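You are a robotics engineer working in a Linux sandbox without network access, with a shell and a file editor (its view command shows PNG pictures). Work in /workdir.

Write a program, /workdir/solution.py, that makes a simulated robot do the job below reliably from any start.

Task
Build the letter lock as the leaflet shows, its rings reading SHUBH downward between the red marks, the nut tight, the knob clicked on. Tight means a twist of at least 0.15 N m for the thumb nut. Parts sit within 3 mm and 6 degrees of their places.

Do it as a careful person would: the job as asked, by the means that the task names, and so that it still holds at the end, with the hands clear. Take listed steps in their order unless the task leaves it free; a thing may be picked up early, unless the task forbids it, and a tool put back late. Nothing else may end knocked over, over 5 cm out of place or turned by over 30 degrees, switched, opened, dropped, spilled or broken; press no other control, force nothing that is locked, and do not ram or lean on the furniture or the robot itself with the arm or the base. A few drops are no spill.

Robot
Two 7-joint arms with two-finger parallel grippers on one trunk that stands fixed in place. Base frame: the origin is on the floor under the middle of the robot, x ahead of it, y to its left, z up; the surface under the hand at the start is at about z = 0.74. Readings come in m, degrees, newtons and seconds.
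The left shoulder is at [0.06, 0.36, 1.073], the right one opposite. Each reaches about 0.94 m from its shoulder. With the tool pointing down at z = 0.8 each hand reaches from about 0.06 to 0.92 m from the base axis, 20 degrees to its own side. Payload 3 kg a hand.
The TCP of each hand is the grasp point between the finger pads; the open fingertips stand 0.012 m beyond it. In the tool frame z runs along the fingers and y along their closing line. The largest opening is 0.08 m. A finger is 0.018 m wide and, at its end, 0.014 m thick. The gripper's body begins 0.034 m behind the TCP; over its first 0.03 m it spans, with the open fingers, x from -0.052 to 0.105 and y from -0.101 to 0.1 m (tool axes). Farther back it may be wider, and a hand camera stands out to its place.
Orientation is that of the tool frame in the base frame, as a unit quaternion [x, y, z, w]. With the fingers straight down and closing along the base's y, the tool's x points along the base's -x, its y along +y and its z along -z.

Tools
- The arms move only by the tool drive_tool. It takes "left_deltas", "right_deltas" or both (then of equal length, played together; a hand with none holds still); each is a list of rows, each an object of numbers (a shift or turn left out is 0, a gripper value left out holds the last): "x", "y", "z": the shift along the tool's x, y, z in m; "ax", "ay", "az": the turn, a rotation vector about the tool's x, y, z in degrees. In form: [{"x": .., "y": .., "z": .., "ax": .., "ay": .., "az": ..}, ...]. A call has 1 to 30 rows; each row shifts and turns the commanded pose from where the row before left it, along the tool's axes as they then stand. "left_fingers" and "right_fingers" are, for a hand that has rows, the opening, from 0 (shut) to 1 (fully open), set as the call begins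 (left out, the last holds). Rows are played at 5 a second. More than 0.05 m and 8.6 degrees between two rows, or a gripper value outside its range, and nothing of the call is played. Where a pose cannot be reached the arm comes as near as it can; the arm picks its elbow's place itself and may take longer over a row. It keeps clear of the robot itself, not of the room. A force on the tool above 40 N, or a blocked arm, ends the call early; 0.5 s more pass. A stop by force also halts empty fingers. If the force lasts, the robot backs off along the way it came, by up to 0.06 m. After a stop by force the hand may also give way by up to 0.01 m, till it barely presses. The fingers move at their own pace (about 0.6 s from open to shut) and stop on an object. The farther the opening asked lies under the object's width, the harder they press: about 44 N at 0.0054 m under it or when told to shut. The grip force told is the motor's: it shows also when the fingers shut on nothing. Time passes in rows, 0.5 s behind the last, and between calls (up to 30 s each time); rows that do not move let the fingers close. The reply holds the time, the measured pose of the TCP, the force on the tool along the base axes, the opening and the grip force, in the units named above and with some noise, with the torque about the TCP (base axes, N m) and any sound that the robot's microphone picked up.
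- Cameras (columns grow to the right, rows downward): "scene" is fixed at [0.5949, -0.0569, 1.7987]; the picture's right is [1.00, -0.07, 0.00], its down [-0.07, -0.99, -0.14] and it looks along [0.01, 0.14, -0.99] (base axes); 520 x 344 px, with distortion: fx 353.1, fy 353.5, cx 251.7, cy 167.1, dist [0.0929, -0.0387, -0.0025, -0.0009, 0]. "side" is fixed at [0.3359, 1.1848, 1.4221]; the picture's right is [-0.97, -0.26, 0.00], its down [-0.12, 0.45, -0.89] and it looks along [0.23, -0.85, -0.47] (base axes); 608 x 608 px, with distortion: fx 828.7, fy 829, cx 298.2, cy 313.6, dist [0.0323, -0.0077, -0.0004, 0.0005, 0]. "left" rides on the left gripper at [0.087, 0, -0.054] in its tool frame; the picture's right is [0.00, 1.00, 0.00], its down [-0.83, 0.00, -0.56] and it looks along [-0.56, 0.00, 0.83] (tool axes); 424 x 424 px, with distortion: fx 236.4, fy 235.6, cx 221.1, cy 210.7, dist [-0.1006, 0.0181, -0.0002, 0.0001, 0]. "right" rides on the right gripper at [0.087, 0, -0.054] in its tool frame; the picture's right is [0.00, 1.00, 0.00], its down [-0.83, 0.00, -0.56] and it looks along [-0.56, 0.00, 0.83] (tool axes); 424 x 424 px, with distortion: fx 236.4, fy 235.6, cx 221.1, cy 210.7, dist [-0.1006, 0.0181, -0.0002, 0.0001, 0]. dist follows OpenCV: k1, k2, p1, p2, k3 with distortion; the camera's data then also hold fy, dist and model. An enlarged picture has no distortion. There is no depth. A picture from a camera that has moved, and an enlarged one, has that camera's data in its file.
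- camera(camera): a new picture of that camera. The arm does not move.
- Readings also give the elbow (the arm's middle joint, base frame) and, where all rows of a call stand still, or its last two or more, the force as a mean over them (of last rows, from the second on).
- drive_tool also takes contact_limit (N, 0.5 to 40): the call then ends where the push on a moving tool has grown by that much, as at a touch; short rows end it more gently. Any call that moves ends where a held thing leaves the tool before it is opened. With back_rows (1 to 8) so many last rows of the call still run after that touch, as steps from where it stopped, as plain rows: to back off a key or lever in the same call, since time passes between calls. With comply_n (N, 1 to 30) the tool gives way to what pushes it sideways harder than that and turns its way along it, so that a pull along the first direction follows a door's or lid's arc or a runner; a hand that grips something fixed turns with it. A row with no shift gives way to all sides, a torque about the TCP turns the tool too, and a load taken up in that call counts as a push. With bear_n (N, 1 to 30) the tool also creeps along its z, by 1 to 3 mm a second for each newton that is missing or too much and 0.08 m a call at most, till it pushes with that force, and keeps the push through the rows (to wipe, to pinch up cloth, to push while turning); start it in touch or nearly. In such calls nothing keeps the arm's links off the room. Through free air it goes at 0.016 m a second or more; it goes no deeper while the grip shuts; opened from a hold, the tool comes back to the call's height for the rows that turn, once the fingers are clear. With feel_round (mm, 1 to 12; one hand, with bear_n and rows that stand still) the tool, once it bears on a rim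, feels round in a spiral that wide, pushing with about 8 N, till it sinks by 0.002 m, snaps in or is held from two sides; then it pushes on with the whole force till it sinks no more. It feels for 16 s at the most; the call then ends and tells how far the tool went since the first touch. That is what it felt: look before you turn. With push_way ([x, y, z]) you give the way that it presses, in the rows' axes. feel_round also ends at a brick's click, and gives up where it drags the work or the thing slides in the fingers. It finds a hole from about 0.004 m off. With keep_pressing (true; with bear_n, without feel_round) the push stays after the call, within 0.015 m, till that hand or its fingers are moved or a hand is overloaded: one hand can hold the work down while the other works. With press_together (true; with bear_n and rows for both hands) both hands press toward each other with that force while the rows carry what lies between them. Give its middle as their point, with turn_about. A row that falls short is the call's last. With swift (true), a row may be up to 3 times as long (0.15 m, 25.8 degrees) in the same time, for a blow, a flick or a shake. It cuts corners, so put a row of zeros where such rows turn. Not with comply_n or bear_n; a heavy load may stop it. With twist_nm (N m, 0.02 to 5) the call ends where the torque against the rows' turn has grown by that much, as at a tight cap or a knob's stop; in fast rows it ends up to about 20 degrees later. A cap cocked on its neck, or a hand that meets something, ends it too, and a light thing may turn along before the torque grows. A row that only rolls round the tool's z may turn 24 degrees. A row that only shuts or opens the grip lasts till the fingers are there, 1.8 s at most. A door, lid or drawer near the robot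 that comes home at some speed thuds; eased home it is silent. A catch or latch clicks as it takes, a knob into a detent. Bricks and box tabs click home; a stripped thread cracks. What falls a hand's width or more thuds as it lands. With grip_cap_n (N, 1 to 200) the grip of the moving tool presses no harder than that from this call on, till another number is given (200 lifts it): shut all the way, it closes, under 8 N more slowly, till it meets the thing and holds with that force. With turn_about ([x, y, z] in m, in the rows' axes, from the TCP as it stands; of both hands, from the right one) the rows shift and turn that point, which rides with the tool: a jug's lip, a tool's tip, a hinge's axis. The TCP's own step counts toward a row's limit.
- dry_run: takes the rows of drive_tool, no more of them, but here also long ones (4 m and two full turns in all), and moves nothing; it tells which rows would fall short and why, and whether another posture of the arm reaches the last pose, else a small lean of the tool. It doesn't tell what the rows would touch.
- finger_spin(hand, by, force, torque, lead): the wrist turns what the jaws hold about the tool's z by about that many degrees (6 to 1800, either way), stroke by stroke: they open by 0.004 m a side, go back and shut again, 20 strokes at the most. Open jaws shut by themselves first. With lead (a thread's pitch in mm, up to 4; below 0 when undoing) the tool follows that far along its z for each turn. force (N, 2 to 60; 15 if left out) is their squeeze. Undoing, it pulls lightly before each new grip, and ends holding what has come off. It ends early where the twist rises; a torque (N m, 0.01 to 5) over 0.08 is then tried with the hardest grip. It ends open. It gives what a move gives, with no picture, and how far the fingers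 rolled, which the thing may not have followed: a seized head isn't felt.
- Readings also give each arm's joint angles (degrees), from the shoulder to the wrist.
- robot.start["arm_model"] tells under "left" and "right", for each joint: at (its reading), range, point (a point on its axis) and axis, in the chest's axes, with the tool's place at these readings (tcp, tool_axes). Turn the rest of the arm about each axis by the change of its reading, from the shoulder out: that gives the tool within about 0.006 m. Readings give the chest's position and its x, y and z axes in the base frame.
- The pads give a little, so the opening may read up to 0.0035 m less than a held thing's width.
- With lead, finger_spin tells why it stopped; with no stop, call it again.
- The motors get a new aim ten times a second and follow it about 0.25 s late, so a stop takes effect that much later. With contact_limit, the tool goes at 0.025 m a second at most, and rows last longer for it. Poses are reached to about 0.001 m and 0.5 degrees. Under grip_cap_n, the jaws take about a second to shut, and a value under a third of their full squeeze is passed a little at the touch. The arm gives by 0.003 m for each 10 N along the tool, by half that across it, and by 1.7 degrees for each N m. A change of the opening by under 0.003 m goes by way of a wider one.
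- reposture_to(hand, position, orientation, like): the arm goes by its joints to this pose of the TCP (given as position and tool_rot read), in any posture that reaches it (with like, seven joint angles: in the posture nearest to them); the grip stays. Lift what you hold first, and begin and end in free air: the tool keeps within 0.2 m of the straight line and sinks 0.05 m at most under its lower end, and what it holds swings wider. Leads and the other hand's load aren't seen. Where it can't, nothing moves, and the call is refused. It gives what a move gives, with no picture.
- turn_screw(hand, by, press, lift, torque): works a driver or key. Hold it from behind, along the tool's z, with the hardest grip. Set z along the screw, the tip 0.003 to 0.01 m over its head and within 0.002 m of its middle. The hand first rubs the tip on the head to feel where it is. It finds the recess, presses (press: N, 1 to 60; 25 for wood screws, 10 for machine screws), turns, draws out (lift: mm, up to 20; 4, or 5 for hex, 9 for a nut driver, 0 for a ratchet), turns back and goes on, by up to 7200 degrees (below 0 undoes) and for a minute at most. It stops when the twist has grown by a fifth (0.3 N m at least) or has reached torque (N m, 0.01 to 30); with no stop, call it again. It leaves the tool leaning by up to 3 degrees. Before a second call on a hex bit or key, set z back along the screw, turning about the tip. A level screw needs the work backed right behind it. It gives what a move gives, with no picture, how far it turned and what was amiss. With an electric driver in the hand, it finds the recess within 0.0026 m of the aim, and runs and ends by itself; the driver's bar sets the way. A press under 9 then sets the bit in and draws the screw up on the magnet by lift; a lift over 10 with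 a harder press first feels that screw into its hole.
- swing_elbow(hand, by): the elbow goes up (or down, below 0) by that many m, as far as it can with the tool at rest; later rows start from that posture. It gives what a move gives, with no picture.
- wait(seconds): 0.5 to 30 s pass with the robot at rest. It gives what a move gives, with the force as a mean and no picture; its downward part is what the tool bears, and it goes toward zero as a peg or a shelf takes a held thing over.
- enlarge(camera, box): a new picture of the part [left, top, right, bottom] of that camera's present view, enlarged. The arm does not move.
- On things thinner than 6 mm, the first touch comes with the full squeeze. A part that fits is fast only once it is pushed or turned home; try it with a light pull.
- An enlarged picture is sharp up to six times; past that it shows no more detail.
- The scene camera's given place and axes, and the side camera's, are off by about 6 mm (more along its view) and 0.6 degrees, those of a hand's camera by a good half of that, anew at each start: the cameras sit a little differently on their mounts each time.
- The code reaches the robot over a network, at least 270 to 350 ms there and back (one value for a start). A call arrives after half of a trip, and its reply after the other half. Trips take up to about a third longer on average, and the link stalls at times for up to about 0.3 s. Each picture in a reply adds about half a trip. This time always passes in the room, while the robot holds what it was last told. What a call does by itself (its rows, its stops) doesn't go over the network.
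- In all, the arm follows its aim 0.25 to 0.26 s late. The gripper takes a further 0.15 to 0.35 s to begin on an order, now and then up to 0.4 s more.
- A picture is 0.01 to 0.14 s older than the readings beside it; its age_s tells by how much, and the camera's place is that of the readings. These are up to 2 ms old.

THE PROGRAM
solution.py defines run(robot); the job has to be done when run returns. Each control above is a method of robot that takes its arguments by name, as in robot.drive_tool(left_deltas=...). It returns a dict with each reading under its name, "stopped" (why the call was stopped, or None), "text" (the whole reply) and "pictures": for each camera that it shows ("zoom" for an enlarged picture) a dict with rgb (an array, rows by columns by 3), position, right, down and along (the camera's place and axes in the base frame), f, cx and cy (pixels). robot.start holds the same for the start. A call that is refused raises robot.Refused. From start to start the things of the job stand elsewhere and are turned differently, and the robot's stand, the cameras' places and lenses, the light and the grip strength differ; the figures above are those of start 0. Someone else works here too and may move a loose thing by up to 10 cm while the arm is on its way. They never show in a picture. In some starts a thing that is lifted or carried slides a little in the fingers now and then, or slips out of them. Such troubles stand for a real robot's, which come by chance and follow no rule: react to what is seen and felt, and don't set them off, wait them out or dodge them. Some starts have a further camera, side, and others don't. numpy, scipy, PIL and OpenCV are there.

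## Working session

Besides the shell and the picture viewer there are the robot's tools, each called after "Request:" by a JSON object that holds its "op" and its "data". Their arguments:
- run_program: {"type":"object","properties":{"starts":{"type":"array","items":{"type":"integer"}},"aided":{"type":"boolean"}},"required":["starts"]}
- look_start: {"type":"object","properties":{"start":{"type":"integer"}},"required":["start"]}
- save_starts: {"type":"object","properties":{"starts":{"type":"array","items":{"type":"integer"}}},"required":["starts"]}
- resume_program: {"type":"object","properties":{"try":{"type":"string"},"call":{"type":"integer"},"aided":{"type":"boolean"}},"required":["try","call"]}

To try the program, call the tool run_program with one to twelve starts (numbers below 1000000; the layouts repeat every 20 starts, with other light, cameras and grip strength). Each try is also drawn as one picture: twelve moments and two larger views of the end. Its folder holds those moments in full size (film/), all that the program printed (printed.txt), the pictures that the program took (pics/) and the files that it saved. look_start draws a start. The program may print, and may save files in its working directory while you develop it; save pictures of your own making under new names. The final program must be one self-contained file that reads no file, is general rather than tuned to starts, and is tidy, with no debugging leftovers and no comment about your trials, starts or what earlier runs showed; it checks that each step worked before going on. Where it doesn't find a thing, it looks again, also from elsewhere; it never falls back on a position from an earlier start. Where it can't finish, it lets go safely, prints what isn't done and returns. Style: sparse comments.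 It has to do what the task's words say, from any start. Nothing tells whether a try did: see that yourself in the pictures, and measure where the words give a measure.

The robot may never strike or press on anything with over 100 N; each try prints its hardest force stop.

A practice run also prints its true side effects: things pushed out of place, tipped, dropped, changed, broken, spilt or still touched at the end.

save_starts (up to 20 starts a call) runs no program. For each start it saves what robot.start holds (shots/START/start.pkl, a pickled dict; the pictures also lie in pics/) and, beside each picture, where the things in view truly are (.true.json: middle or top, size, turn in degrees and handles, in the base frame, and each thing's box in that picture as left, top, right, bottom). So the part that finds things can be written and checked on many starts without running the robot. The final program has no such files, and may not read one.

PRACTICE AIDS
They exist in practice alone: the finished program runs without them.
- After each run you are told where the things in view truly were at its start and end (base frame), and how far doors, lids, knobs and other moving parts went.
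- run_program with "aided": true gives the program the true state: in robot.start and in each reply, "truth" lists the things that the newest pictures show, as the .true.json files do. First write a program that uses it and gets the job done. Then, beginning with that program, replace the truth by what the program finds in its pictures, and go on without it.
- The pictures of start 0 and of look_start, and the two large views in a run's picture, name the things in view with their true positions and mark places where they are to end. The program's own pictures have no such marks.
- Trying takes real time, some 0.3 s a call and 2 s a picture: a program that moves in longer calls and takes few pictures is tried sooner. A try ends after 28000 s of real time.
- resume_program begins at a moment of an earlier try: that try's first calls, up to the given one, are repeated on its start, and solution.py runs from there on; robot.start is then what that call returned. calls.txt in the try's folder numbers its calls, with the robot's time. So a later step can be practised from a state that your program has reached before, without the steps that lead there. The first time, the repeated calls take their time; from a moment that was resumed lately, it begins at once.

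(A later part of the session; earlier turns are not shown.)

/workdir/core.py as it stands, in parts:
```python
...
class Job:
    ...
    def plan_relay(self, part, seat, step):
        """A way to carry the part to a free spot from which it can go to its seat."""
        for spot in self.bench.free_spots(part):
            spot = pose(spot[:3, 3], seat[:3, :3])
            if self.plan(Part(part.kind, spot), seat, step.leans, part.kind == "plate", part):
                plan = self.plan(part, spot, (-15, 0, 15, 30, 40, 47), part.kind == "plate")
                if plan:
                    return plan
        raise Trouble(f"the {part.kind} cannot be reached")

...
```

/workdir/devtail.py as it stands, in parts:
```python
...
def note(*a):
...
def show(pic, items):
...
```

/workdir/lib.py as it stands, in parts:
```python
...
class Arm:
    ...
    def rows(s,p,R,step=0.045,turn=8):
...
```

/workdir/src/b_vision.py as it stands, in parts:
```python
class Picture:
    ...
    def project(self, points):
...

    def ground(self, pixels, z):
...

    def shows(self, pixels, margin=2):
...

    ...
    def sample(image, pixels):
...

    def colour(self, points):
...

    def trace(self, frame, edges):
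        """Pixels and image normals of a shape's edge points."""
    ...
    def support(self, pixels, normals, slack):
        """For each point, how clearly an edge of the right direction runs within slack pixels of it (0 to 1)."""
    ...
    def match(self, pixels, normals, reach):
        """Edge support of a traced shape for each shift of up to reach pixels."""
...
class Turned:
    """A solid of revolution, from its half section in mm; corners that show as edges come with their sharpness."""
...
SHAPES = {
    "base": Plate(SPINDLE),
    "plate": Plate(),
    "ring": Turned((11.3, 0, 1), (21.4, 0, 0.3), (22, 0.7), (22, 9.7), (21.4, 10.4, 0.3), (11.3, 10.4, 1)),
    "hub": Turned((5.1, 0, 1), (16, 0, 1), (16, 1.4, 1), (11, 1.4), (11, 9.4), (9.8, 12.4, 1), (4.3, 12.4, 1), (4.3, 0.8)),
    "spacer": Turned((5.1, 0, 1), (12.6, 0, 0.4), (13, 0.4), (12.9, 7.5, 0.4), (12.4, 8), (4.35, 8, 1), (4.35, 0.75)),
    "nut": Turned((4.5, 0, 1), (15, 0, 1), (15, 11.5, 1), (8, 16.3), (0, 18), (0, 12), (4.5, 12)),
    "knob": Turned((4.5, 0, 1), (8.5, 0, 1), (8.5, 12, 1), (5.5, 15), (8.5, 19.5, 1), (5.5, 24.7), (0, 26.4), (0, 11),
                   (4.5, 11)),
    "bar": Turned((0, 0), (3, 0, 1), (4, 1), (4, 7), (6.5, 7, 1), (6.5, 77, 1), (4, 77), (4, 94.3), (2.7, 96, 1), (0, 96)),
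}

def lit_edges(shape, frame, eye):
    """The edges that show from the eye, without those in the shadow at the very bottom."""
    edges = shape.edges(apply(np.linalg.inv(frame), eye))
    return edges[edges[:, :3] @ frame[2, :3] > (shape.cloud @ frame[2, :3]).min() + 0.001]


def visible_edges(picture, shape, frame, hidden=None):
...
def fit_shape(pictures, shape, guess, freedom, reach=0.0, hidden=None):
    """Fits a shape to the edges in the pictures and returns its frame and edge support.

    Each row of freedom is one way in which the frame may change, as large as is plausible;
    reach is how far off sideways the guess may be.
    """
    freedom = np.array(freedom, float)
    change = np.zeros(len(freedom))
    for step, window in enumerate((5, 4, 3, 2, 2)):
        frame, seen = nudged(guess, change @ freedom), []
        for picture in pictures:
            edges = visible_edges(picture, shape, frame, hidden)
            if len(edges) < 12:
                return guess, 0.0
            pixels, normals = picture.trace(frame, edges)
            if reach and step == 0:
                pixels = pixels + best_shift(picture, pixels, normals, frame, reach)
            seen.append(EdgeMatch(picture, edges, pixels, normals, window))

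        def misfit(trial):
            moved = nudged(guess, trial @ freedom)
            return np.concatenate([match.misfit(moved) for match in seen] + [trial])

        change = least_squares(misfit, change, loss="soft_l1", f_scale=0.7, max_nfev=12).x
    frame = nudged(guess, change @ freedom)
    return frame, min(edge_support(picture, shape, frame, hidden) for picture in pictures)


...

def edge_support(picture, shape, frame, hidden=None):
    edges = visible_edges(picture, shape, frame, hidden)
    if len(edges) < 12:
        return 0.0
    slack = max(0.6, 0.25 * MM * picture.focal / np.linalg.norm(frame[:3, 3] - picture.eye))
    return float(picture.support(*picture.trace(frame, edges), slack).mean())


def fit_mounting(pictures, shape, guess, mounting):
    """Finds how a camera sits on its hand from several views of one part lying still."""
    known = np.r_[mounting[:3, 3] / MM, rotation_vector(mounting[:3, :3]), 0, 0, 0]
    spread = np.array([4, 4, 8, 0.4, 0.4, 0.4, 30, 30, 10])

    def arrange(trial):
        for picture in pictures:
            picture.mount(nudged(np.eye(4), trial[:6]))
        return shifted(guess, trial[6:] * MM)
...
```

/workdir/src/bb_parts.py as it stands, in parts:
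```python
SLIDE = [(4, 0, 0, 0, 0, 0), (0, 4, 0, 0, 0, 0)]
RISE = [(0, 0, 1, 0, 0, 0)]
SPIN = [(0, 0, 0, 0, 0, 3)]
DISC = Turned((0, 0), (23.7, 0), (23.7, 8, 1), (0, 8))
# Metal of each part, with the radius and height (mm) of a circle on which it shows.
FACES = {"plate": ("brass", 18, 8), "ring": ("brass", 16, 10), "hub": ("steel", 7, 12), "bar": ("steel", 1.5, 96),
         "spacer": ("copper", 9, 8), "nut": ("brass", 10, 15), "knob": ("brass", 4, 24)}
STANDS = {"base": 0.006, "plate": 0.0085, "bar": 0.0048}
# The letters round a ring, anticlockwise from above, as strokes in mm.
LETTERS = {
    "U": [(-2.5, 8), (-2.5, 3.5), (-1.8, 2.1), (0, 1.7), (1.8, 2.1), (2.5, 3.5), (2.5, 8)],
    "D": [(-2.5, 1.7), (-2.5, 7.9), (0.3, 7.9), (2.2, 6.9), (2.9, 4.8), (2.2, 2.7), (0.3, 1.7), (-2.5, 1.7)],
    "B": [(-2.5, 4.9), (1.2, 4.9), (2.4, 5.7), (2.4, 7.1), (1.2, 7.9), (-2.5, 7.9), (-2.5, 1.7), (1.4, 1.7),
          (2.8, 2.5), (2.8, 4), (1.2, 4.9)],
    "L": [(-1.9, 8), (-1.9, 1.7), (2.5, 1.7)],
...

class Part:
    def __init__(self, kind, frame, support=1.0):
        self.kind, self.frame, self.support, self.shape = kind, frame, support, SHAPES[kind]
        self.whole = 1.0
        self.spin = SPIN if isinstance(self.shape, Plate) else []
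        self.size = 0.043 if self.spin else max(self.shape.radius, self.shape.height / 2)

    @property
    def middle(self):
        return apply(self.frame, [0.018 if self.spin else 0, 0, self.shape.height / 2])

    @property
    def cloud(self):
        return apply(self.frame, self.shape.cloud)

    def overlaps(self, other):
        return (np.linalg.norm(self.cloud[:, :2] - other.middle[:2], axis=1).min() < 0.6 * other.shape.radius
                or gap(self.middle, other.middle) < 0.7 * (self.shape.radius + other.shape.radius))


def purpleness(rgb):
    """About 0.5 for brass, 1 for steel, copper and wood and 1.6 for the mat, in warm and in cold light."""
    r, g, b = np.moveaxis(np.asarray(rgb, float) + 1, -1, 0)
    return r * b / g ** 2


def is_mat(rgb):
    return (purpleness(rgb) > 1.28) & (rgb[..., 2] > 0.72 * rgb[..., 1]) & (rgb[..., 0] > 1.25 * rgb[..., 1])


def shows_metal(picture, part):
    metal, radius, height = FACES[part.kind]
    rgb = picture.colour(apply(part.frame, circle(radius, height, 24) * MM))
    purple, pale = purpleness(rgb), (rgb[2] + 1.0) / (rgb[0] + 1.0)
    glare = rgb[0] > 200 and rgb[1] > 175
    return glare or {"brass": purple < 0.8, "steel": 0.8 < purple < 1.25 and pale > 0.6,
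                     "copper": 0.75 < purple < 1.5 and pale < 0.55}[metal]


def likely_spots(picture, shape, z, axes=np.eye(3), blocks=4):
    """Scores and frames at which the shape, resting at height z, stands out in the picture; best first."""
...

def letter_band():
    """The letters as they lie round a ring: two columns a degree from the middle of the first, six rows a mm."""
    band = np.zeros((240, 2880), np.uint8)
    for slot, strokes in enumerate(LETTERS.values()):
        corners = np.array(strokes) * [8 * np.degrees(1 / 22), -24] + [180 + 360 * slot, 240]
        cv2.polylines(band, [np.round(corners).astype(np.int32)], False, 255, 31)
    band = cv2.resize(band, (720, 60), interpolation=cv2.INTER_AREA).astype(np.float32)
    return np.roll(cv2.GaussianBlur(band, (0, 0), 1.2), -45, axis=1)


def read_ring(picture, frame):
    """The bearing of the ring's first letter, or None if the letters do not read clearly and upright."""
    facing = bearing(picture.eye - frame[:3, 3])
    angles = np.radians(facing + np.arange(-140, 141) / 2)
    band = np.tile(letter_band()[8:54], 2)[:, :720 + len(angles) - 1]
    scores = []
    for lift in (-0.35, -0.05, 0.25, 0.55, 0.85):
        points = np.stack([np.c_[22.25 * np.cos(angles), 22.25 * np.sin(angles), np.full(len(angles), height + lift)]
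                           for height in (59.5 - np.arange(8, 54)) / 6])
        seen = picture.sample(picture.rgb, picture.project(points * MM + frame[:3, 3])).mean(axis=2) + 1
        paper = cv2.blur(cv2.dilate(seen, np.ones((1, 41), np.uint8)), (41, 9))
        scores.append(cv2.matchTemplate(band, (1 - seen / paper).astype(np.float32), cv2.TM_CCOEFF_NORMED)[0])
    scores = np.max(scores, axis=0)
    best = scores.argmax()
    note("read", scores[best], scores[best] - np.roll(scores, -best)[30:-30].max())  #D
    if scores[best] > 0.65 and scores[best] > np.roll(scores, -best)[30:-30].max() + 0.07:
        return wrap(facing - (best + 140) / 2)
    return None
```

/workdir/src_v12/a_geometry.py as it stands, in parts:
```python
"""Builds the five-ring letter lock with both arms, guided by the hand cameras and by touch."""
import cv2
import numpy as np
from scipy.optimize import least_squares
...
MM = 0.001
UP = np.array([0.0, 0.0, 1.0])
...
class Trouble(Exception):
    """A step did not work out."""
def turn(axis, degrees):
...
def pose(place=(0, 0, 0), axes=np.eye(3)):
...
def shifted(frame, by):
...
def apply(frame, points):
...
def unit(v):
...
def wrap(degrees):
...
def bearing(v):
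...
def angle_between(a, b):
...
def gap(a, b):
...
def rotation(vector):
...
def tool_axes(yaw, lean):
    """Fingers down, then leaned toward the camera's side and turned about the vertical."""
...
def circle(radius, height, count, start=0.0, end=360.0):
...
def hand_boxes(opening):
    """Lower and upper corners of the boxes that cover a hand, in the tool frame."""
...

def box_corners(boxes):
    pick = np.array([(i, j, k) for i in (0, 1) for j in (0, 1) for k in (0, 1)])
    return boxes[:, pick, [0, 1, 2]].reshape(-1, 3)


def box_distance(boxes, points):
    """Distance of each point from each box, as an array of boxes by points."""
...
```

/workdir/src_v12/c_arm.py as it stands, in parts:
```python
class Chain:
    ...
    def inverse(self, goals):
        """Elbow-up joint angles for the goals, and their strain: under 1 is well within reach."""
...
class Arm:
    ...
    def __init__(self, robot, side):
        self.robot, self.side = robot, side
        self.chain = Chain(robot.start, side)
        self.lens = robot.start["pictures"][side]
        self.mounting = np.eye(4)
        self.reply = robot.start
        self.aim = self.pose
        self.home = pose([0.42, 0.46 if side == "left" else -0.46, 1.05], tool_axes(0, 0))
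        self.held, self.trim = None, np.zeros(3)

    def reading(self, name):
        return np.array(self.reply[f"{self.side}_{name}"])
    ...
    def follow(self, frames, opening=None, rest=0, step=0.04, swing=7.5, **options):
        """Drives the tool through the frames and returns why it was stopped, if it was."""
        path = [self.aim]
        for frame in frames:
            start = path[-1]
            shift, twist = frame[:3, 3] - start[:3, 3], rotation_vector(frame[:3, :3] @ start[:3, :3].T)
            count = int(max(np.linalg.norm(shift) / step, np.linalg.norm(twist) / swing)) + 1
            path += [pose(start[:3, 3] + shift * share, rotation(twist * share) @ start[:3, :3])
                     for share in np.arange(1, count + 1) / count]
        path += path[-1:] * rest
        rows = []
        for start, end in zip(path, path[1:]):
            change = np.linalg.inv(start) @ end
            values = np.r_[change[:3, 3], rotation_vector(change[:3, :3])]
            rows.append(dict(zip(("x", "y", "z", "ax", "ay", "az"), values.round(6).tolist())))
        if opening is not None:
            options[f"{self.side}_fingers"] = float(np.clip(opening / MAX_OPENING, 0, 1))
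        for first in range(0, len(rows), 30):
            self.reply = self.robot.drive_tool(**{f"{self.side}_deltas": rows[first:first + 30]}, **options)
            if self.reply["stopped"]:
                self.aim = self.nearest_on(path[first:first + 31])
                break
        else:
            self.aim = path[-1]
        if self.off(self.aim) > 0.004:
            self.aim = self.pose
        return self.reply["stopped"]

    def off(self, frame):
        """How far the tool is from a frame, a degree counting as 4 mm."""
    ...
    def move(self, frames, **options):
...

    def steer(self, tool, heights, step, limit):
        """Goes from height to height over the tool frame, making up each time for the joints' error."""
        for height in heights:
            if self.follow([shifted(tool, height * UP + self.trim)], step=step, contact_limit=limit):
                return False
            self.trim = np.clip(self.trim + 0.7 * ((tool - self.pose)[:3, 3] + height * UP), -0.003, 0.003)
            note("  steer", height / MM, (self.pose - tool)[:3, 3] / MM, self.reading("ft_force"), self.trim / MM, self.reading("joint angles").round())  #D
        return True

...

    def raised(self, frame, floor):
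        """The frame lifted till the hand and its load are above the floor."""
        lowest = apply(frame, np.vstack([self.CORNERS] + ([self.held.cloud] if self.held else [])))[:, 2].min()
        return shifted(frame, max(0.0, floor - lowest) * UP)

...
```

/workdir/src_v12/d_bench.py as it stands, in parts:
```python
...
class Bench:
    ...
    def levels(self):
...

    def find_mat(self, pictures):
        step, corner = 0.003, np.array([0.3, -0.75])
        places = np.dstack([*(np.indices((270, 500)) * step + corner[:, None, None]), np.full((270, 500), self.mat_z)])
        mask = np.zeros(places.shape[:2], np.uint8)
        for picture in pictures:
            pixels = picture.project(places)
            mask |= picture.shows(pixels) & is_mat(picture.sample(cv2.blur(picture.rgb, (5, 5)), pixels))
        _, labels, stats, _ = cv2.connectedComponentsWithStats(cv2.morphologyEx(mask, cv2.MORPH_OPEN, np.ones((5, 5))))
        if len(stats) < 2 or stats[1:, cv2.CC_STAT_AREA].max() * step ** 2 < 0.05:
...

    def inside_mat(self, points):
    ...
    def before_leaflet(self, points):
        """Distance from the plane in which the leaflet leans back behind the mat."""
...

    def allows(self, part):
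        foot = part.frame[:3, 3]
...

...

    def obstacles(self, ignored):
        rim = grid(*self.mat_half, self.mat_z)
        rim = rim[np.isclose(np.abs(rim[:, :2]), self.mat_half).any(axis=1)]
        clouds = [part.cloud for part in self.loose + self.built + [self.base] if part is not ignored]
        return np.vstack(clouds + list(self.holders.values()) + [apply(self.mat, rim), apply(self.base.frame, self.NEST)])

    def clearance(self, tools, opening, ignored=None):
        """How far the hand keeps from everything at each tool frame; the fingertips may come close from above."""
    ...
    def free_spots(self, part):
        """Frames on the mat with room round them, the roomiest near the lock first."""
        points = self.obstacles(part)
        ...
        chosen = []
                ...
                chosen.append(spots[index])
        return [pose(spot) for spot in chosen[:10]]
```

View /workdir/v/m.png

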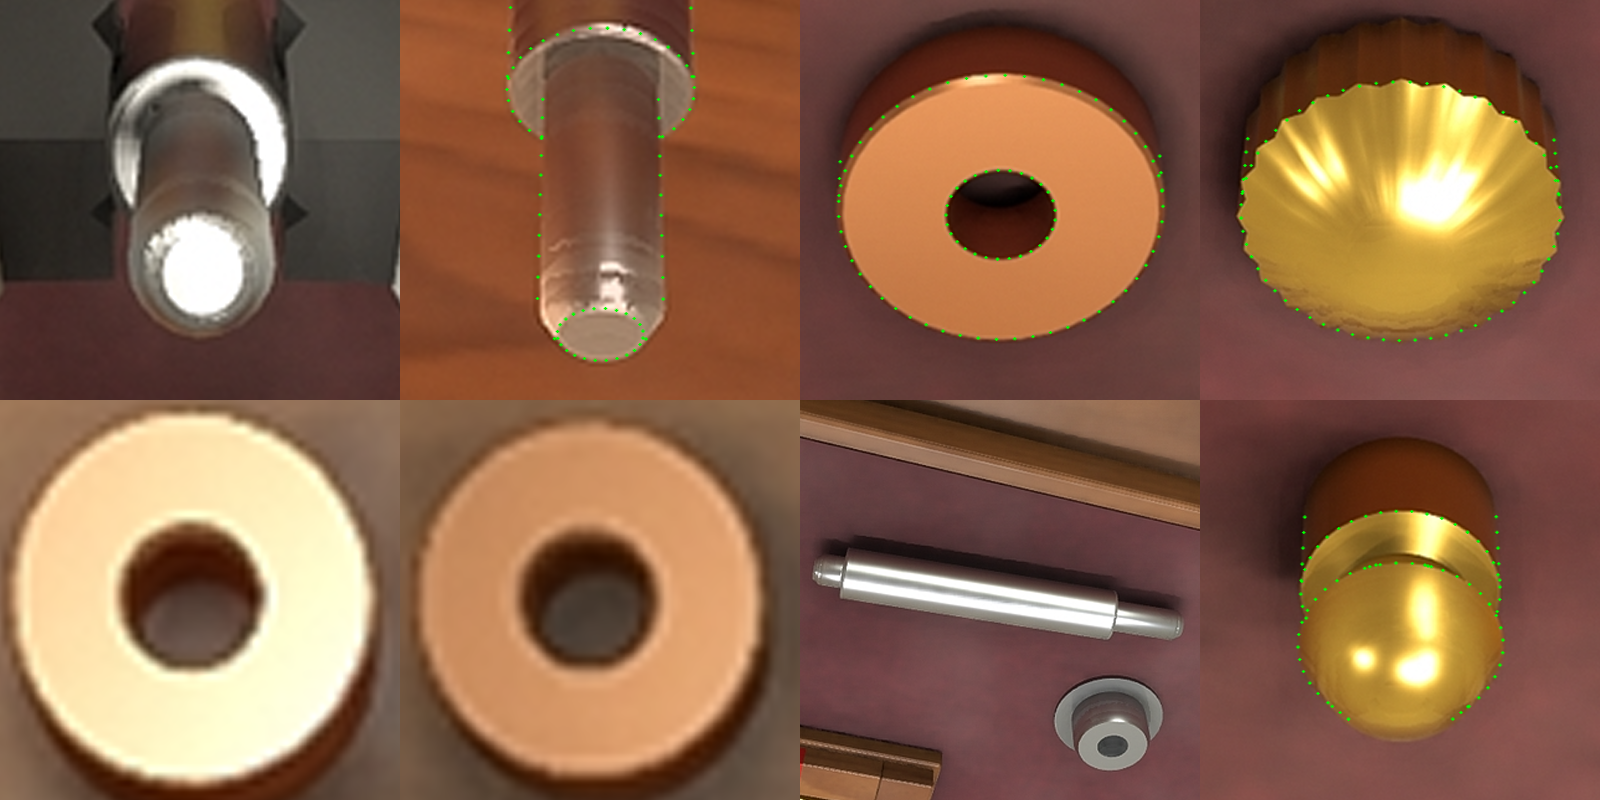

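```bash
cd /workdir && python3 - <<'P'
s=open('src/b_vision.py').read()
s=s.replace('''    "bar": Turned((0, 0), (3, 0, 1), (4, 1), (4, 7), (6.5, 7, 1), (6.5, 77, 1), (4, 77), (4, 94.3), (2.7, 96, 1), (0, 96)),
''','''    "bar": Turned((0, 0), (2.5, 0, 1), (4, 1.8), (4, 7), (6.5, 7.3, 1), (6.5, 76.7, 1), (4, 77), (4, 94.2),
                  (2.45, 96, 1), (0, 96)),
''')
s=s.replace('''    "hub": Turned((5.1, 0, 1), (16, 0, 1), (16, 1.4, 1), (11, 1.4), (11, 9.4), (9.8, 12.4, 1), (4.3, 12.4, 1), (4.3, 0.8)),
    "spacer": Turned((5.1, 0, 1), (12.6, 0, 0.4), (13, 0.4), (12.9, 7.5, 0.4), (12.4, 8), (4.35, 8, 1), (4.35, 0.75)),
''','''    "hub": Turned((5.1, 0, 1), (16, 0, 1), (16, 1.4, 1), (11, 1.4), (11, 9.4), (9.8, 12.4, 1), (4.3, 12.4, 1),
                  (4.3, 0.8)),
    "spacer": Turned((5.1, 0, 1), (12.6, 0, 0.4), (13, 0.4), (12.9, 7.5, 0.4), (12.4, 8), (4.35, 8, 1), (4.35, 0.75)),
''')
s=s.replace('''    """The edges that show from the eye, without those in the shadow at the very bottom."""
    edges = shape.edges(apply(np.linalg.inv(frame), eye))
    return edges[edges[:, :3] @ frame[2, :3] > (shape.cloud @ frame[2, :3]).min() + 0.001]
''','''    """The edges that show from the eye, without those seen end-on or in the shadow at the very bottom."""
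    eye, up = apply(np.linalg.inv(frame), eye), frame[2, :3]
    edges = shape.edges(eye)
    end_on = np.abs(np.sum(unit(edges[:, :3] - eye) * edges[:, 3:6], axis=1)) > 0.96
    return edges[(edges[:, :3] @ up > (shape.cloud @ up).min() + 0.001) & ~end_on]
''')
old=s[s.index('def edge_support'):s.index('def fit_mounting')]
s=s.replace(old,'''def edge_scores(picture, shape, frame, hidden=None):
    edges = visible_edges(picture, shape, frame, hidden)
    if len(edges) < 12:
        return np.zeros(12)
    slack = max(0.6, 0.25 * MM * picture.focal / np.linalg.norm(frame[:3, 3] - picture.eye))
    return picture.support(*picture.trace(frame, edges), slack)


def edge_support(picture, shape, frame, hidden=None):
    return float(edge_scores(picture, shape, frame, hidden).mean())


''')
s=s.replace("return frame, min(edge_support(picture, shape, frame, hidden) for picture in pictures)","return frame, np.mean([edge_support(picture, shape, frame, hidden) for picture in pictures])")
open('src/b_vision.py','w').write(s)

s=open('src/bb_parts.py').read()
letters=s[s.index('# The letters round a ring'):s.index('class Part:')]
band=s[s.index('def letter_band'):s.index('def read_ring')]
new='''SLIDE = [(4, 0, 0, 0, 0, 0), (0, 4, 0, 0, 0, 0)]
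RISE = [(0, 0, 1, 0, 0, 0)]
SPIN = [(0, 0, 0, 0, 0, 3)]
LOOSE = SLIDE + [(0, 0, 4, 0, 0, 0), (0, 0, 0, 6, 0, 0), (0, 0, 0, 0, 6, 0)] + SPIN
DISC = Turned((0, 0), (23.7, 0), (23.7, 8, 1), (0, 8))
# Metal of each part, with the radius and height (mm) of a circle on which it shows.
FACES = {"plate": ("brass", 18, 8), "ring": ("brass", 16, 10), "hub": ("steel", 7, 12), "bar": ("steel", 1.5, 96),
         "spacer": ("copper", 9, 8), "nut": ("brass", 10, 15), "knob": ("brass", 4, 24)}
# The edge support that a part has in plain view.
PLAIN_SUPPORT = {"base": 0.5, "plate": 0.72, "ring": 0.72, "hub": 0.85, "bar": 0.55, "spacer": 0.82, "nut": 0.55,
                 "knob": 0.72}
STANDS = {"base": 0.006, "plate": 0.0085, "bar": 0.0048}
'''+letters+'''class Part:
    def __init__(self, kind, frame, support=0.0):
        self.kind, self.frame, self.support, self.shape = kind, frame, support, SHAPES[kind]
        self.whole, self.doubted = 1.0, False
        self.spin = SPIN if isinstance(self.shape, Plate) else []
        self.size = 0.043 if self.spin else max(self.shape.radius, self.shape.height / 2)

    @property
    def middle(self):
        return apply(self.frame, [0.018 if self.spin else 0, 0, self.shape.height / 2])

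    @property
    def cloud(self):
        return apply(self.frame, self.shape.cloud)

    @property
    def bottom(self):
        return self.cloud[:, 2].min()

    @property
    def tilt(self):
        return angle_between(self.frame[:3, 2], UP)

    @property
    def clarity(self):
        return self.support / PLAIN_SUPPORT[self.kind]

    def overlaps(self, other):
        return (np.linalg.norm(self.cloud[:, :2] - other.middle[:2], axis=1).min() < 0.6 * other.shape.radius
                or gap(self.middle, other.middle) < 0.7 * (self.shape.radius + other.shape.radius))

    def turned_over(self):
        return Part(self.kind, self.frame @ pose(self.shape.height * UP, turn("x", 180)), self.support)

    def fitted(self, pictures, freedom, reach=0.0, hidden=None):
        return Part(self.kind, *fit_shape(pictures, self.shape, self.frame, freedom, reach, hidden))

    def spun_to_fit(self, picture):
        frames = [self.frame @ pose(axes=turn("z", angle)) for angle in range(0, 360, 4)] if self.spin else [self.frame]
        return Part(self.kind, max(frames, key=lambda frame: edge_support(picture, self.shape, frame)))

    def evidence(self, pictures):
        """How much of the pictures this pose explains, less the edges that it predicts in vain."""
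        return sum(np.sum(edge_scores(picture, self.shape, self.frame) - 0.25) for picture in pictures)


def purpleness(rgb):
    """About 0.5 for brass, 1 for steel, copper and wood and 1.6 for the mat, in warm and in cold light."""
    r, g, b = np.moveaxis(np.asarray(rgb, float) + 1, -1, 0)
    return r * b / g ** 2


def is_mat(rgb):
    return (purpleness(rgb) > 1.28) & (rgb[..., 2] > 0.72 * rgb[..., 1]) & (rgb[..., 0] > 1.25 * rgb[..., 1])


def is_metal(rgb, metal):
    purple, pale = purpleness(rgb), (rgb[..., 2] + 1.0) / (rgb[..., 0] + 1.0)
    glare = (rgb[..., 0] > 200) & (rgb[..., 1] > 175)
    return glare | {"brass": purple < 0.8, "steel": (0.8 < purple) & (purple < 1.25) & (pale > 0.6),
                    "copper": (0.75 < purple) & (purple < 1.5) & (pale < 0.55)}[metal]


def shows_face(picture, part):
    metal, radius, height = FACES[part.kind]
    return is_metal(picture.colour(apply(part.frame, circle(radius, height, 24) * MM)), metal)


def shows_body(picture, part):
    rgb = picture.sample(picture.rgb, picture.project(part.cloud)[None])[0]
    paper = is_metal(rgb, "steel") & (part.kind == "ring")
    return np.mean(is_metal(rgb, FACES[part.kind][0]) | paper) > 0.3


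def likely_spots(picture, kind, z, axes=np.eye(3)):
    """Parts of this kind, resting at height z, where their edges stand out in the picture; best first."""
    shape, blocks = DISC if kind == "plate" else SHAPES[kind], 6 if kind == "bar" and axes[2, 2] > 0.9 else 4
    size = picture.rgb.shape[0] / blocks
    reach, middle, found = int(size / 2) + 3, axes @ (shape.height / 2 * UP), []
    z = z + middle[2] - (shape.cloud @ axes[2]).min()
    for block in np.ndindex(blocks, blocks):
        pixel = (np.array(block) + 0.5) * size
        frame = pose(picture.ground(pixel, z) - middle, axes)
        scores = picture.match(*picture.trace(frame, lit_edges(shape, frame, picture.eye)), reach)
        peaks = (scores > 0.25) & (scores == cv2.dilate(scores, np.ones((15, 15), np.uint8)))
        found += [(scores[y, x], pixel + [x - reach, y - reach]) for y, x in np.argwhere(peaks)]
    return [Part(kind, pose(picture.ground(pixel, z) - middle, axes), score)
            for score, pixel in sorted(found, key=lambda spot: -spot[0])[:80]]


def find_upright(picture, kinds, levels, allowed):
    """The parts of these kinds that stand in the picture at one of the levels, in allowed places."""
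    found = []
    for kind in kinds:
        height, fitted = FACES[kind][2] * MM, []
        for level in (levels[0] + STANDS.get(kind, 0), levels[1]):
            tried = []
            for part in likely_spots(picture, kind, level):
                if (len(tried) >= 12 or any(gap(part.middle, other.middle) < 0.008 for other in tried)
                        or not allowed(part) or any(other.overlaps(part) for other in found)
                        or not (kind == "bar" or shows_face(picture, part))):
                    continue
                tried.append(part)
                part = part.spun_to_fit(picture).fitted([picture], SLIDE + RISE + part.spin, 0.003)
                face = picture.ground(picture.project(part.frame[:3, 3] + height * UP), level + height)
                if part.support > 0.42 and shows_face(picture, part):
                    fitted.append(Part(kind, pose([*face[:2], level], part.frame[:3, :3]), part.support))
        found += distinct(fitted)
    for part in found:
        part.whole = picture.shows(picture.project(part.cloud)).mean()
    return [part for part in found if part.whole > 0.6]


def distinct(parts):
    kept = []
    for part in sorted(parts, key=lambda part: -part.support * part.whole * part.size ** 0.25):
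        if not any(other.overlaps(part) for other in kept):
            kept.append(part)
    return kept


def attitudes(kind):
    """The ways in which a part may come to rest, as far as they look different from above."""
    tilts = {"bar": (0, 65, 90, 115), "plate": (0, 20), "ring": (0, 22, 45, 68, 90), "spacer": (0, 25, 55, 90)}
    size = max(SHAPES[kind].radius, SHAPES[kind].height / 2)
    return [turn("z", heading) @ turn("y", tilt) for tilt in tilts.get(kind, (0, 25, 55, 90, 120, 155, 180))
            for heading in np.linspace(0, 360, 1 + int(1000 * size * np.sin(np.radians(tilt))), endpoint=False)]


def find_fallen(picture, kind, levels, allowed):
    """For each place where a part of this kind may lie in any attitude, the poses that it may have, best first."""
    spots = [part for level in levels for axes in attitudes(kind)
             for part in likely_spots(picture, kind, level, axes)[:12]]
    places = []
    for part in sorted(spots, key=lambda part: -part.support):
        place = next((place for place in places if gap(place[0].middle, part.middle) < 0.011), [])
        alike = any(angle_between(part.frame[:3, 2], other.frame[:3, 2]) < 20 for other in place)
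        if len(place) < 8 and not alike and (place or len(places) < 10) and allowed(part) and shows_body(picture, part):
            places += [] if place else [place]
            place.append(part)
    return [sorted((part.spun_to_fit(picture).fitted([picture], LOOSE, 0.002) for part in place),
                   key=lambda part: -part.support) for place in places]


def settle(above, aslant, guesses):
    """The pose that agrees best with a picture from above and some from aslant."""
    fitted = []
    for part in guesses + [guess.turned_over() for guess in guesses if guess.kind in ("bar", "nut", "knob")]:
        sight = (above.eye - part.middle) / (above.eye - part.middle)[2]
        part = max((Part(part.kind, shifted(part.frame, height * sight)) for height in np.arange(-0.03, 0.04, 0.002)),
                   key=lambda part: part.evidence(aslant))
        fitted.append(part.fitted([above, *aslant], LOOSE, 0.003).fitted([above, *aslant], LOOSE))
    part = max(fitted, key=lambda part: part.evidence([above, *aslant]))
    if not part.spin:
        part.frame[:3, :3] = turn("z", bearing(part.frame[:3, 2])) @ turn("y", part.tilt)
    return part


'''+band+'''def read_ring(picture, frame):
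    """The angle round the ring's z from its x to its first letter, or None if the letters do not read that way up."""
    facing = bearing(apply(np.linalg.inv(frame), picture.eye))
    angles = np.radians(facing + np.arange(-140, 141) / 2)
    band = np.tile(letter_band()[8:54], 2)[:, :720 + len(angles) - 1]
    scores = []
    for lift in (-0.35, -0.05, 0.25, 0.55, 0.85):
        points = np.stack([np.c_[22.25 * np.cos(angles), 22.25 * np.sin(angles), np.full(len(angles), height + lift)]
                           for height in (59.5 - np.arange(8, 54)) / 6])
        seen = picture.sample(picture.rgb, picture.project(apply(frame, points * MM))).mean(axis=2) + 1
        paper = cv2.blur(cv2.dilate(seen, np.ones((1, 41), np.uint8)), (41, 9))
        scores.append(cv2.matchTemplate(band, (1 - seen / paper).astype(np.float32), cv2.TM_CCOEFF_NORMED)[0])
    scores = np.max(scores, axis=0)
    best = scores.argmax()
    note("read", scores[best], scores[best] - np.roll(scores, -best)[30:-30].max())  #D
    if scores[best] > 0.72 and scores[best] > np.roll(scores, -best)[30:-30].max() + 0.07:
        return facing - (best + 140) / 2
    return None


def orientation(picture, part, letter):
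    """How a part that lies flat is turned within its outline: over or not, and a ring with its x to the letter."""
    over = pose(part.shape.height * UP, turn("x", 180))
    if part.kind == "ring":
        for change in (np.eye(4), over):
            first = read_ring(picture, part.frame @ change)
            if first is not None:
                return change @ pose(axes=turn("z", first + 45 * list(LETTERS).index(letter)))
        return None
    if part.kind == "plate":
        mark, blank = (picture.colour(apply(part.frame, (circle(0.6, 8, 8) + [0, y, 0]) * MM)) + 1 for y in (-19, 19))
        note("mark", mark[0] / mark[1], blank[0] / blank[1])  #D
        return np.eye(4) if mark[0] / mark[1] > 1.15 * blank[0] / blank[1] else over
    if part.kind == "spacer":
        upright, reverse = (way.fitted([picture], SLIDE + RISE).evidence([picture]) for way in (part, part.turned_over()))
        note("side", upright, reverse)  #D
        return np.eye(4) if upright > reverse else over
    return np.eye(4)


'''
open('src/bb_parts.py','w').write(new)

s=open('src/a_geometry.py').read()
s=s.replace('''def box_corners(boxes):''','''def fingertips(opening):
    return box_corners(hand_boxes(opening)[:2])


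def box_points(boxes, step=0.006):
    return np.vstack([np.array(np.meshgrid(*(np.linspace(a, b, int((b - a) / step) + 2) for a, b in zip(*box))))
                      .reshape(3, -1).T for box in boxes])


def box_corners(boxes):''')
open('src/a_geometry.py','w').write(s)

s=open('src/c_arm.py').read()
s=s.replace('''        self.held, self.trim = None, np.zeros(3)

''','''        self.held, self.width, self.trim = None, 0.0, np.zeros(3)

    def call(self, tool, **arguments):
        try:
            self.reply = getattr(self.robot, tool)(**arguments)
        except self.robot.Refused as refusal:
            self.reply = self.robot.wait(seconds=0.5)
            self.aim = self.pose
            raise Trouble(f"{tool} was refused: {refusal}") from refusal
        return self.reply["stopped"]

''')
s=s.replace('''            self.reply = self.robot.drive_tool(**{f"{self.side}_deltas": rows[first:first + 30]}, **options)
            if self.reply["stopped"]:
''','''            if self.call("drive_tool", **{f"{self.side}_deltas": rows[first:first + 30]}, **options):
''')
old=s[s.index('    def steer('):s.index('    def raised(')]
s=s.replace(old,'''    def steer(self, tool, heights, step, limit, way=UP):
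        """Goes from height to height over the tool frame, making up each time for the joints' error."""
        for height in heights:
            stopped = self.follow([shifted(tool, height * way + self.trim)], step=step, contact_limit=limit)
            if stopped and self.lost:
                raise Trouble(f"the {self.held.kind} slipped out of the fingers")
            if stopped:
                return False
            self.trim = np.clip(self.trim + 0.7 * ((tool - self.pose)[:3, 3] + height * way), -0.003, 0.003)
            note("  steer", height / MM, (self.pose - tool)[:3, 3] / MM, self.reading("ft_force"), self.trim / MM, self.reading("joint angles").round())  #D
        return True

    def set_fingers(self, opening):
        self.move([], opening=opening, rest=6)

    def swing(self, goal):
        """Goes by the joints through free air."""
        joints = self.chain.inverse([goal])[0][0]
        stopped = self.call("reposture_to", hand=self.side, position=goal[:3, 3].tolist(), like=joints.tolist(),
                            orientation=Rotation.from_matrix(goal[:3, :3]).as_quat().tolist())
        note("swing", self.side, joints.round(), self.reading("joint angles").round(), self.off(goal) / MM)  #D
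        self.aim, self.trim = goal if self.off(goal) < 0.004 else self.pose, np.zeros(3)
        if stopped or self.off(goal) > 0.01:
            raise Trouble(f"the {self.side} arm did not swing to its place")

''')
s=s.replace('''    @property
    def camera(self):''','''    @property
    def lost(self):
        """Whether what the hand held is gone."""
        return bool(self.held) and (self.opening < 0.006 or "left the tool" in (self.reply.get("stopped") or ""))

    @property
    def camera(self):''')
open('src/c_arm.py','w').write(s)

s=open('src/d_bench.py').read()
old=s[s.index('    def allows('):s.index('    def obstacles(')]
s=s.replace(old,'''    def supports(self, part):
        """Whether there is something to lie on where the part seems to be."""
        on_mat = part.bottom > np.mean(self.levels)
        on_lock = self.base and gap(part.middle, self.base.middle) < 0.055
        return (self.inside_mat(part.middle) * (1 if on_mat else -1) > -0.008 and self.before_leaflet(part.middle) > 0
                and (on_lock or part.bottom < self.mat_z + 0.02))

    def allows(self, part):
        return self.supports(part) and not (self.base and gap(part.middle, self.base.middle) < 0.045)

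    def knows(self, part):
        return any(other.kind.replace("base", "plate") == part.kind and not other.doubted
                   and np.linalg.norm(other.middle - part.middle) < 0.005 for other in self.parts)

    def update(self, picture):
        """Takes over the parts that the picture shows and forgets those that it should show."""
        found = find_upright(picture, FACES, self.levels, self.allows)
        self.loose = found + [old for old in self.loose
                              if not picture.shows(picture.project(old.cloud), 8).all()
                              and not any(new.overlaps(old) for new in found)]
        return found

    def put(self, part):
        """Adds a loose part in place of what it was mistaken for."""
        self.loose = [part] + [old for old in self.loose if np.linalg.norm(old.middle - part.middle) > 0.008
                               and not (old.doubted and old.overlaps(part))]
        return part

''')
s=s.replace('''    def find_mat(self''','''    @property
    def parts(self):
        return self.loose + self.built + [self.base]

    def find_mat(self''')
s=s.replace("for part in self.loose + self.built + [self.base] if part is not ignored]","for part in self.parts if part is not ignored]")
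open('src/d_bench.py','w').write(s)
P
cat > src/dd_plan.py <<'P'
class Grip:
    """Where the pads may take a part, in mm: its width there, the place on it and the room under the fingertips."""

    def __init__(self, width, height, room, along=0, yaws=range(-180, 180, 5)):
        self.width, self.room, self.yaws = width * MM, room * MM, yaws
        self.middle = np.array([along, 0, height]) * MM
        self.opening = self.width + SPARE

    def hold(self, part, yaw, lean):
        """The tool frame, in the part's own, that clears the ground as the part lies now and as it will stand."""
        axes, place = tool_axes(yaw, lean), self.middle
        tips = fingertips(self.opening) @ axes.T
        for up in [part.frame[2, :3], UP][:2 if abs(lean) <= MAX_DIRECT_LEAN else 1]:
            way = up - (up @ axes[:, 1]) * axes[:, 1]
            lack = (part.shape.cloud @ up).min() + self.room - ((tips + place) @ up).min()
            place = place + max(lack, 0) * way / (way @ up)
        return pose(place, axes)

    def takes(self, part, hold):
        """Whether the pads cover their place and nothing else of the hand touches the part."""
        to_tool = np.linalg.inv(hold)
        boxes = np.vstack([hand_boxes(self.width + 0.001), hand_boxes(self.opening)[:2]])
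        return (np.abs(apply(to_tool, self.middle)).max() < 0.011
                and box_distance(boxes, apply(to_tool, part.shape.cloud)).min() > 0)


SPARE = 0.012
LEANS = (0, 15, 30, 40)
MAX_DIRECT_LEAN = 100
# A part's first grip is the one with which it is mounted.
GRIPS = {"hub": [Grip(22, 6.5, 3), Grip(32, 0.7, 1.2)], "ring": [Grip(44, 5.2, 1.6)], "spacer": [Grip(26, 4, 1.4)],
         "bar": [Grip(13, 67, 1.5)], "plate": [Grip(28, 4, 1.2, 34, (-180, 0)), Grip(48, 4, 1.2)],
         "nut": [Grip(30.4, 6, 3.2)], "knob": [Grip(17, 7, 3)]}
MEETING_PLACE = np.array([0.5, 0.0, 1.0])


class Plan:
    """One way to take a part: the arm, the grip and the tool's frame on the part, and where it will go."""

    def __init__(self, arm, part, grip, hold, cost, goal=None):
        self.arm, self.part, self.grip, self.hold, self.cost, self.goal = arm, part, grip, hold, cost, goal

    @property
    def tool(self):
        return self.part.frame @ self.hold

    @property
    def lean(self):
        return round(np.degrees(np.arctan2(self.hold[2, 0], -self.hold[2, 2])))


class Planner:
    def __init__(self, bench, arms):
        self.bench, self.arms, self.failed = bench, arms, []

    def costs(self, tools, opening, ignored=None):
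        """How awkward each tool frame is for each arm."""
        tools = np.array(tools)
        room = self.bench.clearance(tools, opening, ignored)
        cost = np.where(room > 0.0025, 150 * np.maximum(0.012 - room, 0), np.inf)
        for tool in self.failed:
            near = np.linalg.norm(tools[:, :3, 3] - tool[:3, 3], axis=1) < 0.012
            cost += 4 * near * (tools[:, :3, 1] @ tool[:3, 1]) ** 6
        costs, free = np.tile(cost, (2, 1)), np.isfinite(cost)
        for arm, row in zip(self.arms, costs if free.any() else []):
            raised = [arm.raised(tool, self.bench.floor) for tool in tools[free]]
            strain = np.maximum(arm.chain.inverse(tools[free])[1], arm.chain.inverse(raised)[1])
            row[free] += np.where(strain < 1.6, 2 * strain + 3 * strain ** 3, np.inf)
            row += 3 * gap(tools[0, :3, 3], arm.chain.points[0])
        return costs

    def direct(self, part, step, ignored=None):
        """The easiest way to carry an upright part to its seat with one grip, if there is one."""
        grip, seat = GRIPS[part.kind][0], self.bench.base.frame @ step.seat
        yaws, shape = np.array(grip.yaws), (2, len(step.leans), len(grip.yaws))
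        holds = np.array([grip.hold(part, yaw, lean) for lean in step.leans for yaw in yaws])
        pick, place = (self.costs(frame @ holds, grip.opening, ignored or part).reshape(shape)
                       for frame in (part.frame, seat))
        spin = wrap(yaws[None] - yaws[:, None])
        if step.letter or part.spin:
            extra = np.where(spin == 0, 0, np.inf if part.spin else 8 + 0.02 * np.abs(spin))
        else:
            extra = 0.002 * np.abs(wrap(spin + bearing(seat[:3, 0]) - bearing(part.frame[:3, 0])))
        total = pick[..., None] + place[..., None, :] + extra
        if not np.isfinite(total.min()):
            return None
        arm, lean, start, end = np.unravel_index(total.argmin(), total.shape)
        return Plan(self.arms[arm], part, grip, holds[lean * len(yaws) + start], total.min(),
                    seat @ pose(axes=turn("z", spin[start, end])))

    def picks(self, part):
        """All the ways to take the part as it lies, the easiest first."""
        plans = []
        for rank, grip in enumerate(GRIPS[part.kind]):
            ways = [(yaw, lean) for yaw in grip.yaws if yaw % 10 == 0 for lean in range(-180, 180, 5)]
            ups = np.array([part.frame[2, :3] @ tool_axes(*way) for way in ways])
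            holds = [grip.hold(part, *way) for way, up in zip(ways, ups) if up[2] < -0.6 and abs(up[1]) < 0.45]
            holds = [hold for hold in holds if grip.takes(part, hold)]
            for arm, costs in zip(self.arms, self.costs(part.frame @ holds, grip.opening, part) if holds else []):
                plans += [Plan(arm, part, grip, hold, cost + rank + 10 * abs((part.frame @ hold)[2, 1]))
                          for hold, cost in zip(holds, costs) if np.isfinite(cost)]
        return sorted(plans, key=lambda plan: plan.cost)

    def spots(self, part, step):
        """Free places on the mat, those first from which the part can go straight to its seat."""
        axes = (self.bench.base.frame @ step.seat)[:3, :3]
        spots = [pose(spot, axes) for spot in self.bench.free_spots(part)]
        good = (spot for spot in spots if self.direct(Part(part.kind, spot), step, part))
        return list(itertools.islice(good, 4)) or spots

    def rest(self, plan, spots):
        """The easiest frame in which to leave the part on one of the spots: upright, or so nearly that it settles."""
        part, best = plan.part, (np.inf, None)
        tips = (0,) if part.kind == "bar" or part.spin else (0, -9, 9, -18, 18)
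        ways = [(spin, tip) for spin in ((0, -20, 20) if part.spin else range(-180, 180, 20)) for tip in tips]
        attitude = [turn("z", spin) @ rotation(tip * plan.hold[:3, 1]) for spin, tip in ways]
        extra = [0.3 * abs(tip) + 0.05 * abs(spin) * bool(part.spin) for spin, tip in ways]
        for spot in spots if abs(plan.lean) <= MAX_DIRECT_LEAN else []:
            goals = np.array([spot @ pose(-(part.shape.cloud @ axes[2]).min() * UP, axes) for axes in attitude])
            costs = self.costs(goals @ plan.hold, plan.grip.opening, part)[self.arms.index(plan.arm)] + extra
            if costs.min() < best[0]:
                best = costs.min(), goals[costs.argmin()]
        return best[1]

    def handover(self, plan):
        """How the other hand can take the part from its top: a plan whose goal is where the hands meet."""
        taker, upright = self.arms[1 - self.arms.index(plan.arm)], Part(plan.part.kind, np.eye(4))
        giver = apply(plan.hold, box_points(hand_boxes(plan.grip.opening)[:8]))
        across = bearing(plan.hold[:3, 1])
        side = np.sign(taker.home[1, 3])
        meetings = np.array([pose(MEETING_PLACE, turn("z", 90 * side + heading) @ turn("y", tilt) @ turn("z", spin))
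                             for heading in (-25, 0, 25) for tilt in (50, 70, 90, 110) for spin in range(0, 360, 15)])
        giving = plan.arm.chain.inverse(meetings @ plan.hold)[1]
        giving[side * (meetings @ plan.hold)[:, 1, 2] < 0.5] = np.inf
        options = []
        for grip in GRIPS[upright.kind]:
            for yaw, lean in itertools.product(across + np.arange(0, 360, 90), (0, 20)):
                hold = grip.hold(upright, yaw, lean)
                local = apply(np.linalg.inv(hold), giver)
                boxes = np.vstack([hand_boxes(grip.opening), hand_boxes(grip.width)[:2]])
                if grip.takes(upright, hold) and box_distance(boxes, local).min() > 0.003:
                    costs = giving + taker.chain.inverse(meetings @ hold)[1] + 0.005 * lean
                    options.append(Plan(taker, plan.part, grip, hold, costs.min(), meetings[costs.argmin()]))
        return min((option for option in options if option.cost < 1.5), key=lambda option: option.cost, default=None)

    def relay(self, part, spots):
        """Plans that take the part to one of the spots and leave it upright: of one hand, or of one and the other."""
        picks = {}
        for plan in self.picks(part):
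            picks.setdefault((plan.arm, plan.grip, plan.lean), plan)
        for plan in sorted(picks.values(), key=lambda plan: plan.cost + 0.05 * abs(plan.lean)):
            if self.rest(plan, spots) is not None:
                return [plan]
        for plan in sorted(picks.values(), key=lambda plan: plan.cost - 0.05 * abs(plan.lean)):
            second = self.handover(plan) if abs(plan.lean) > MAX_DIRECT_LEAN else None
            if second and self.rest(second, spots) is not None:
                return [plan, second]
        raise Trouble(f"the {part.kind} cannot be reached")


P
python3 - <<'P'
s=open('/workdir/src/d_bench.py').read()
s=s.replace('''        """Frames on the mat with room round them''','''        """Places on the mat with room round them''').replace("return [pose(spot) for spot in chosen[:10]]","return chosen[:12]")
open('/workdir/src/d_bench.py','w').write(s)
s=open('/workdir/src/a_geometry.py').read()
s=s.replace("import cv2\n","import itertools\n\nimport cv2\n")
open('/workdir/src/a_geometry.py','w').write(s)
P
```

```text
(no output)
```

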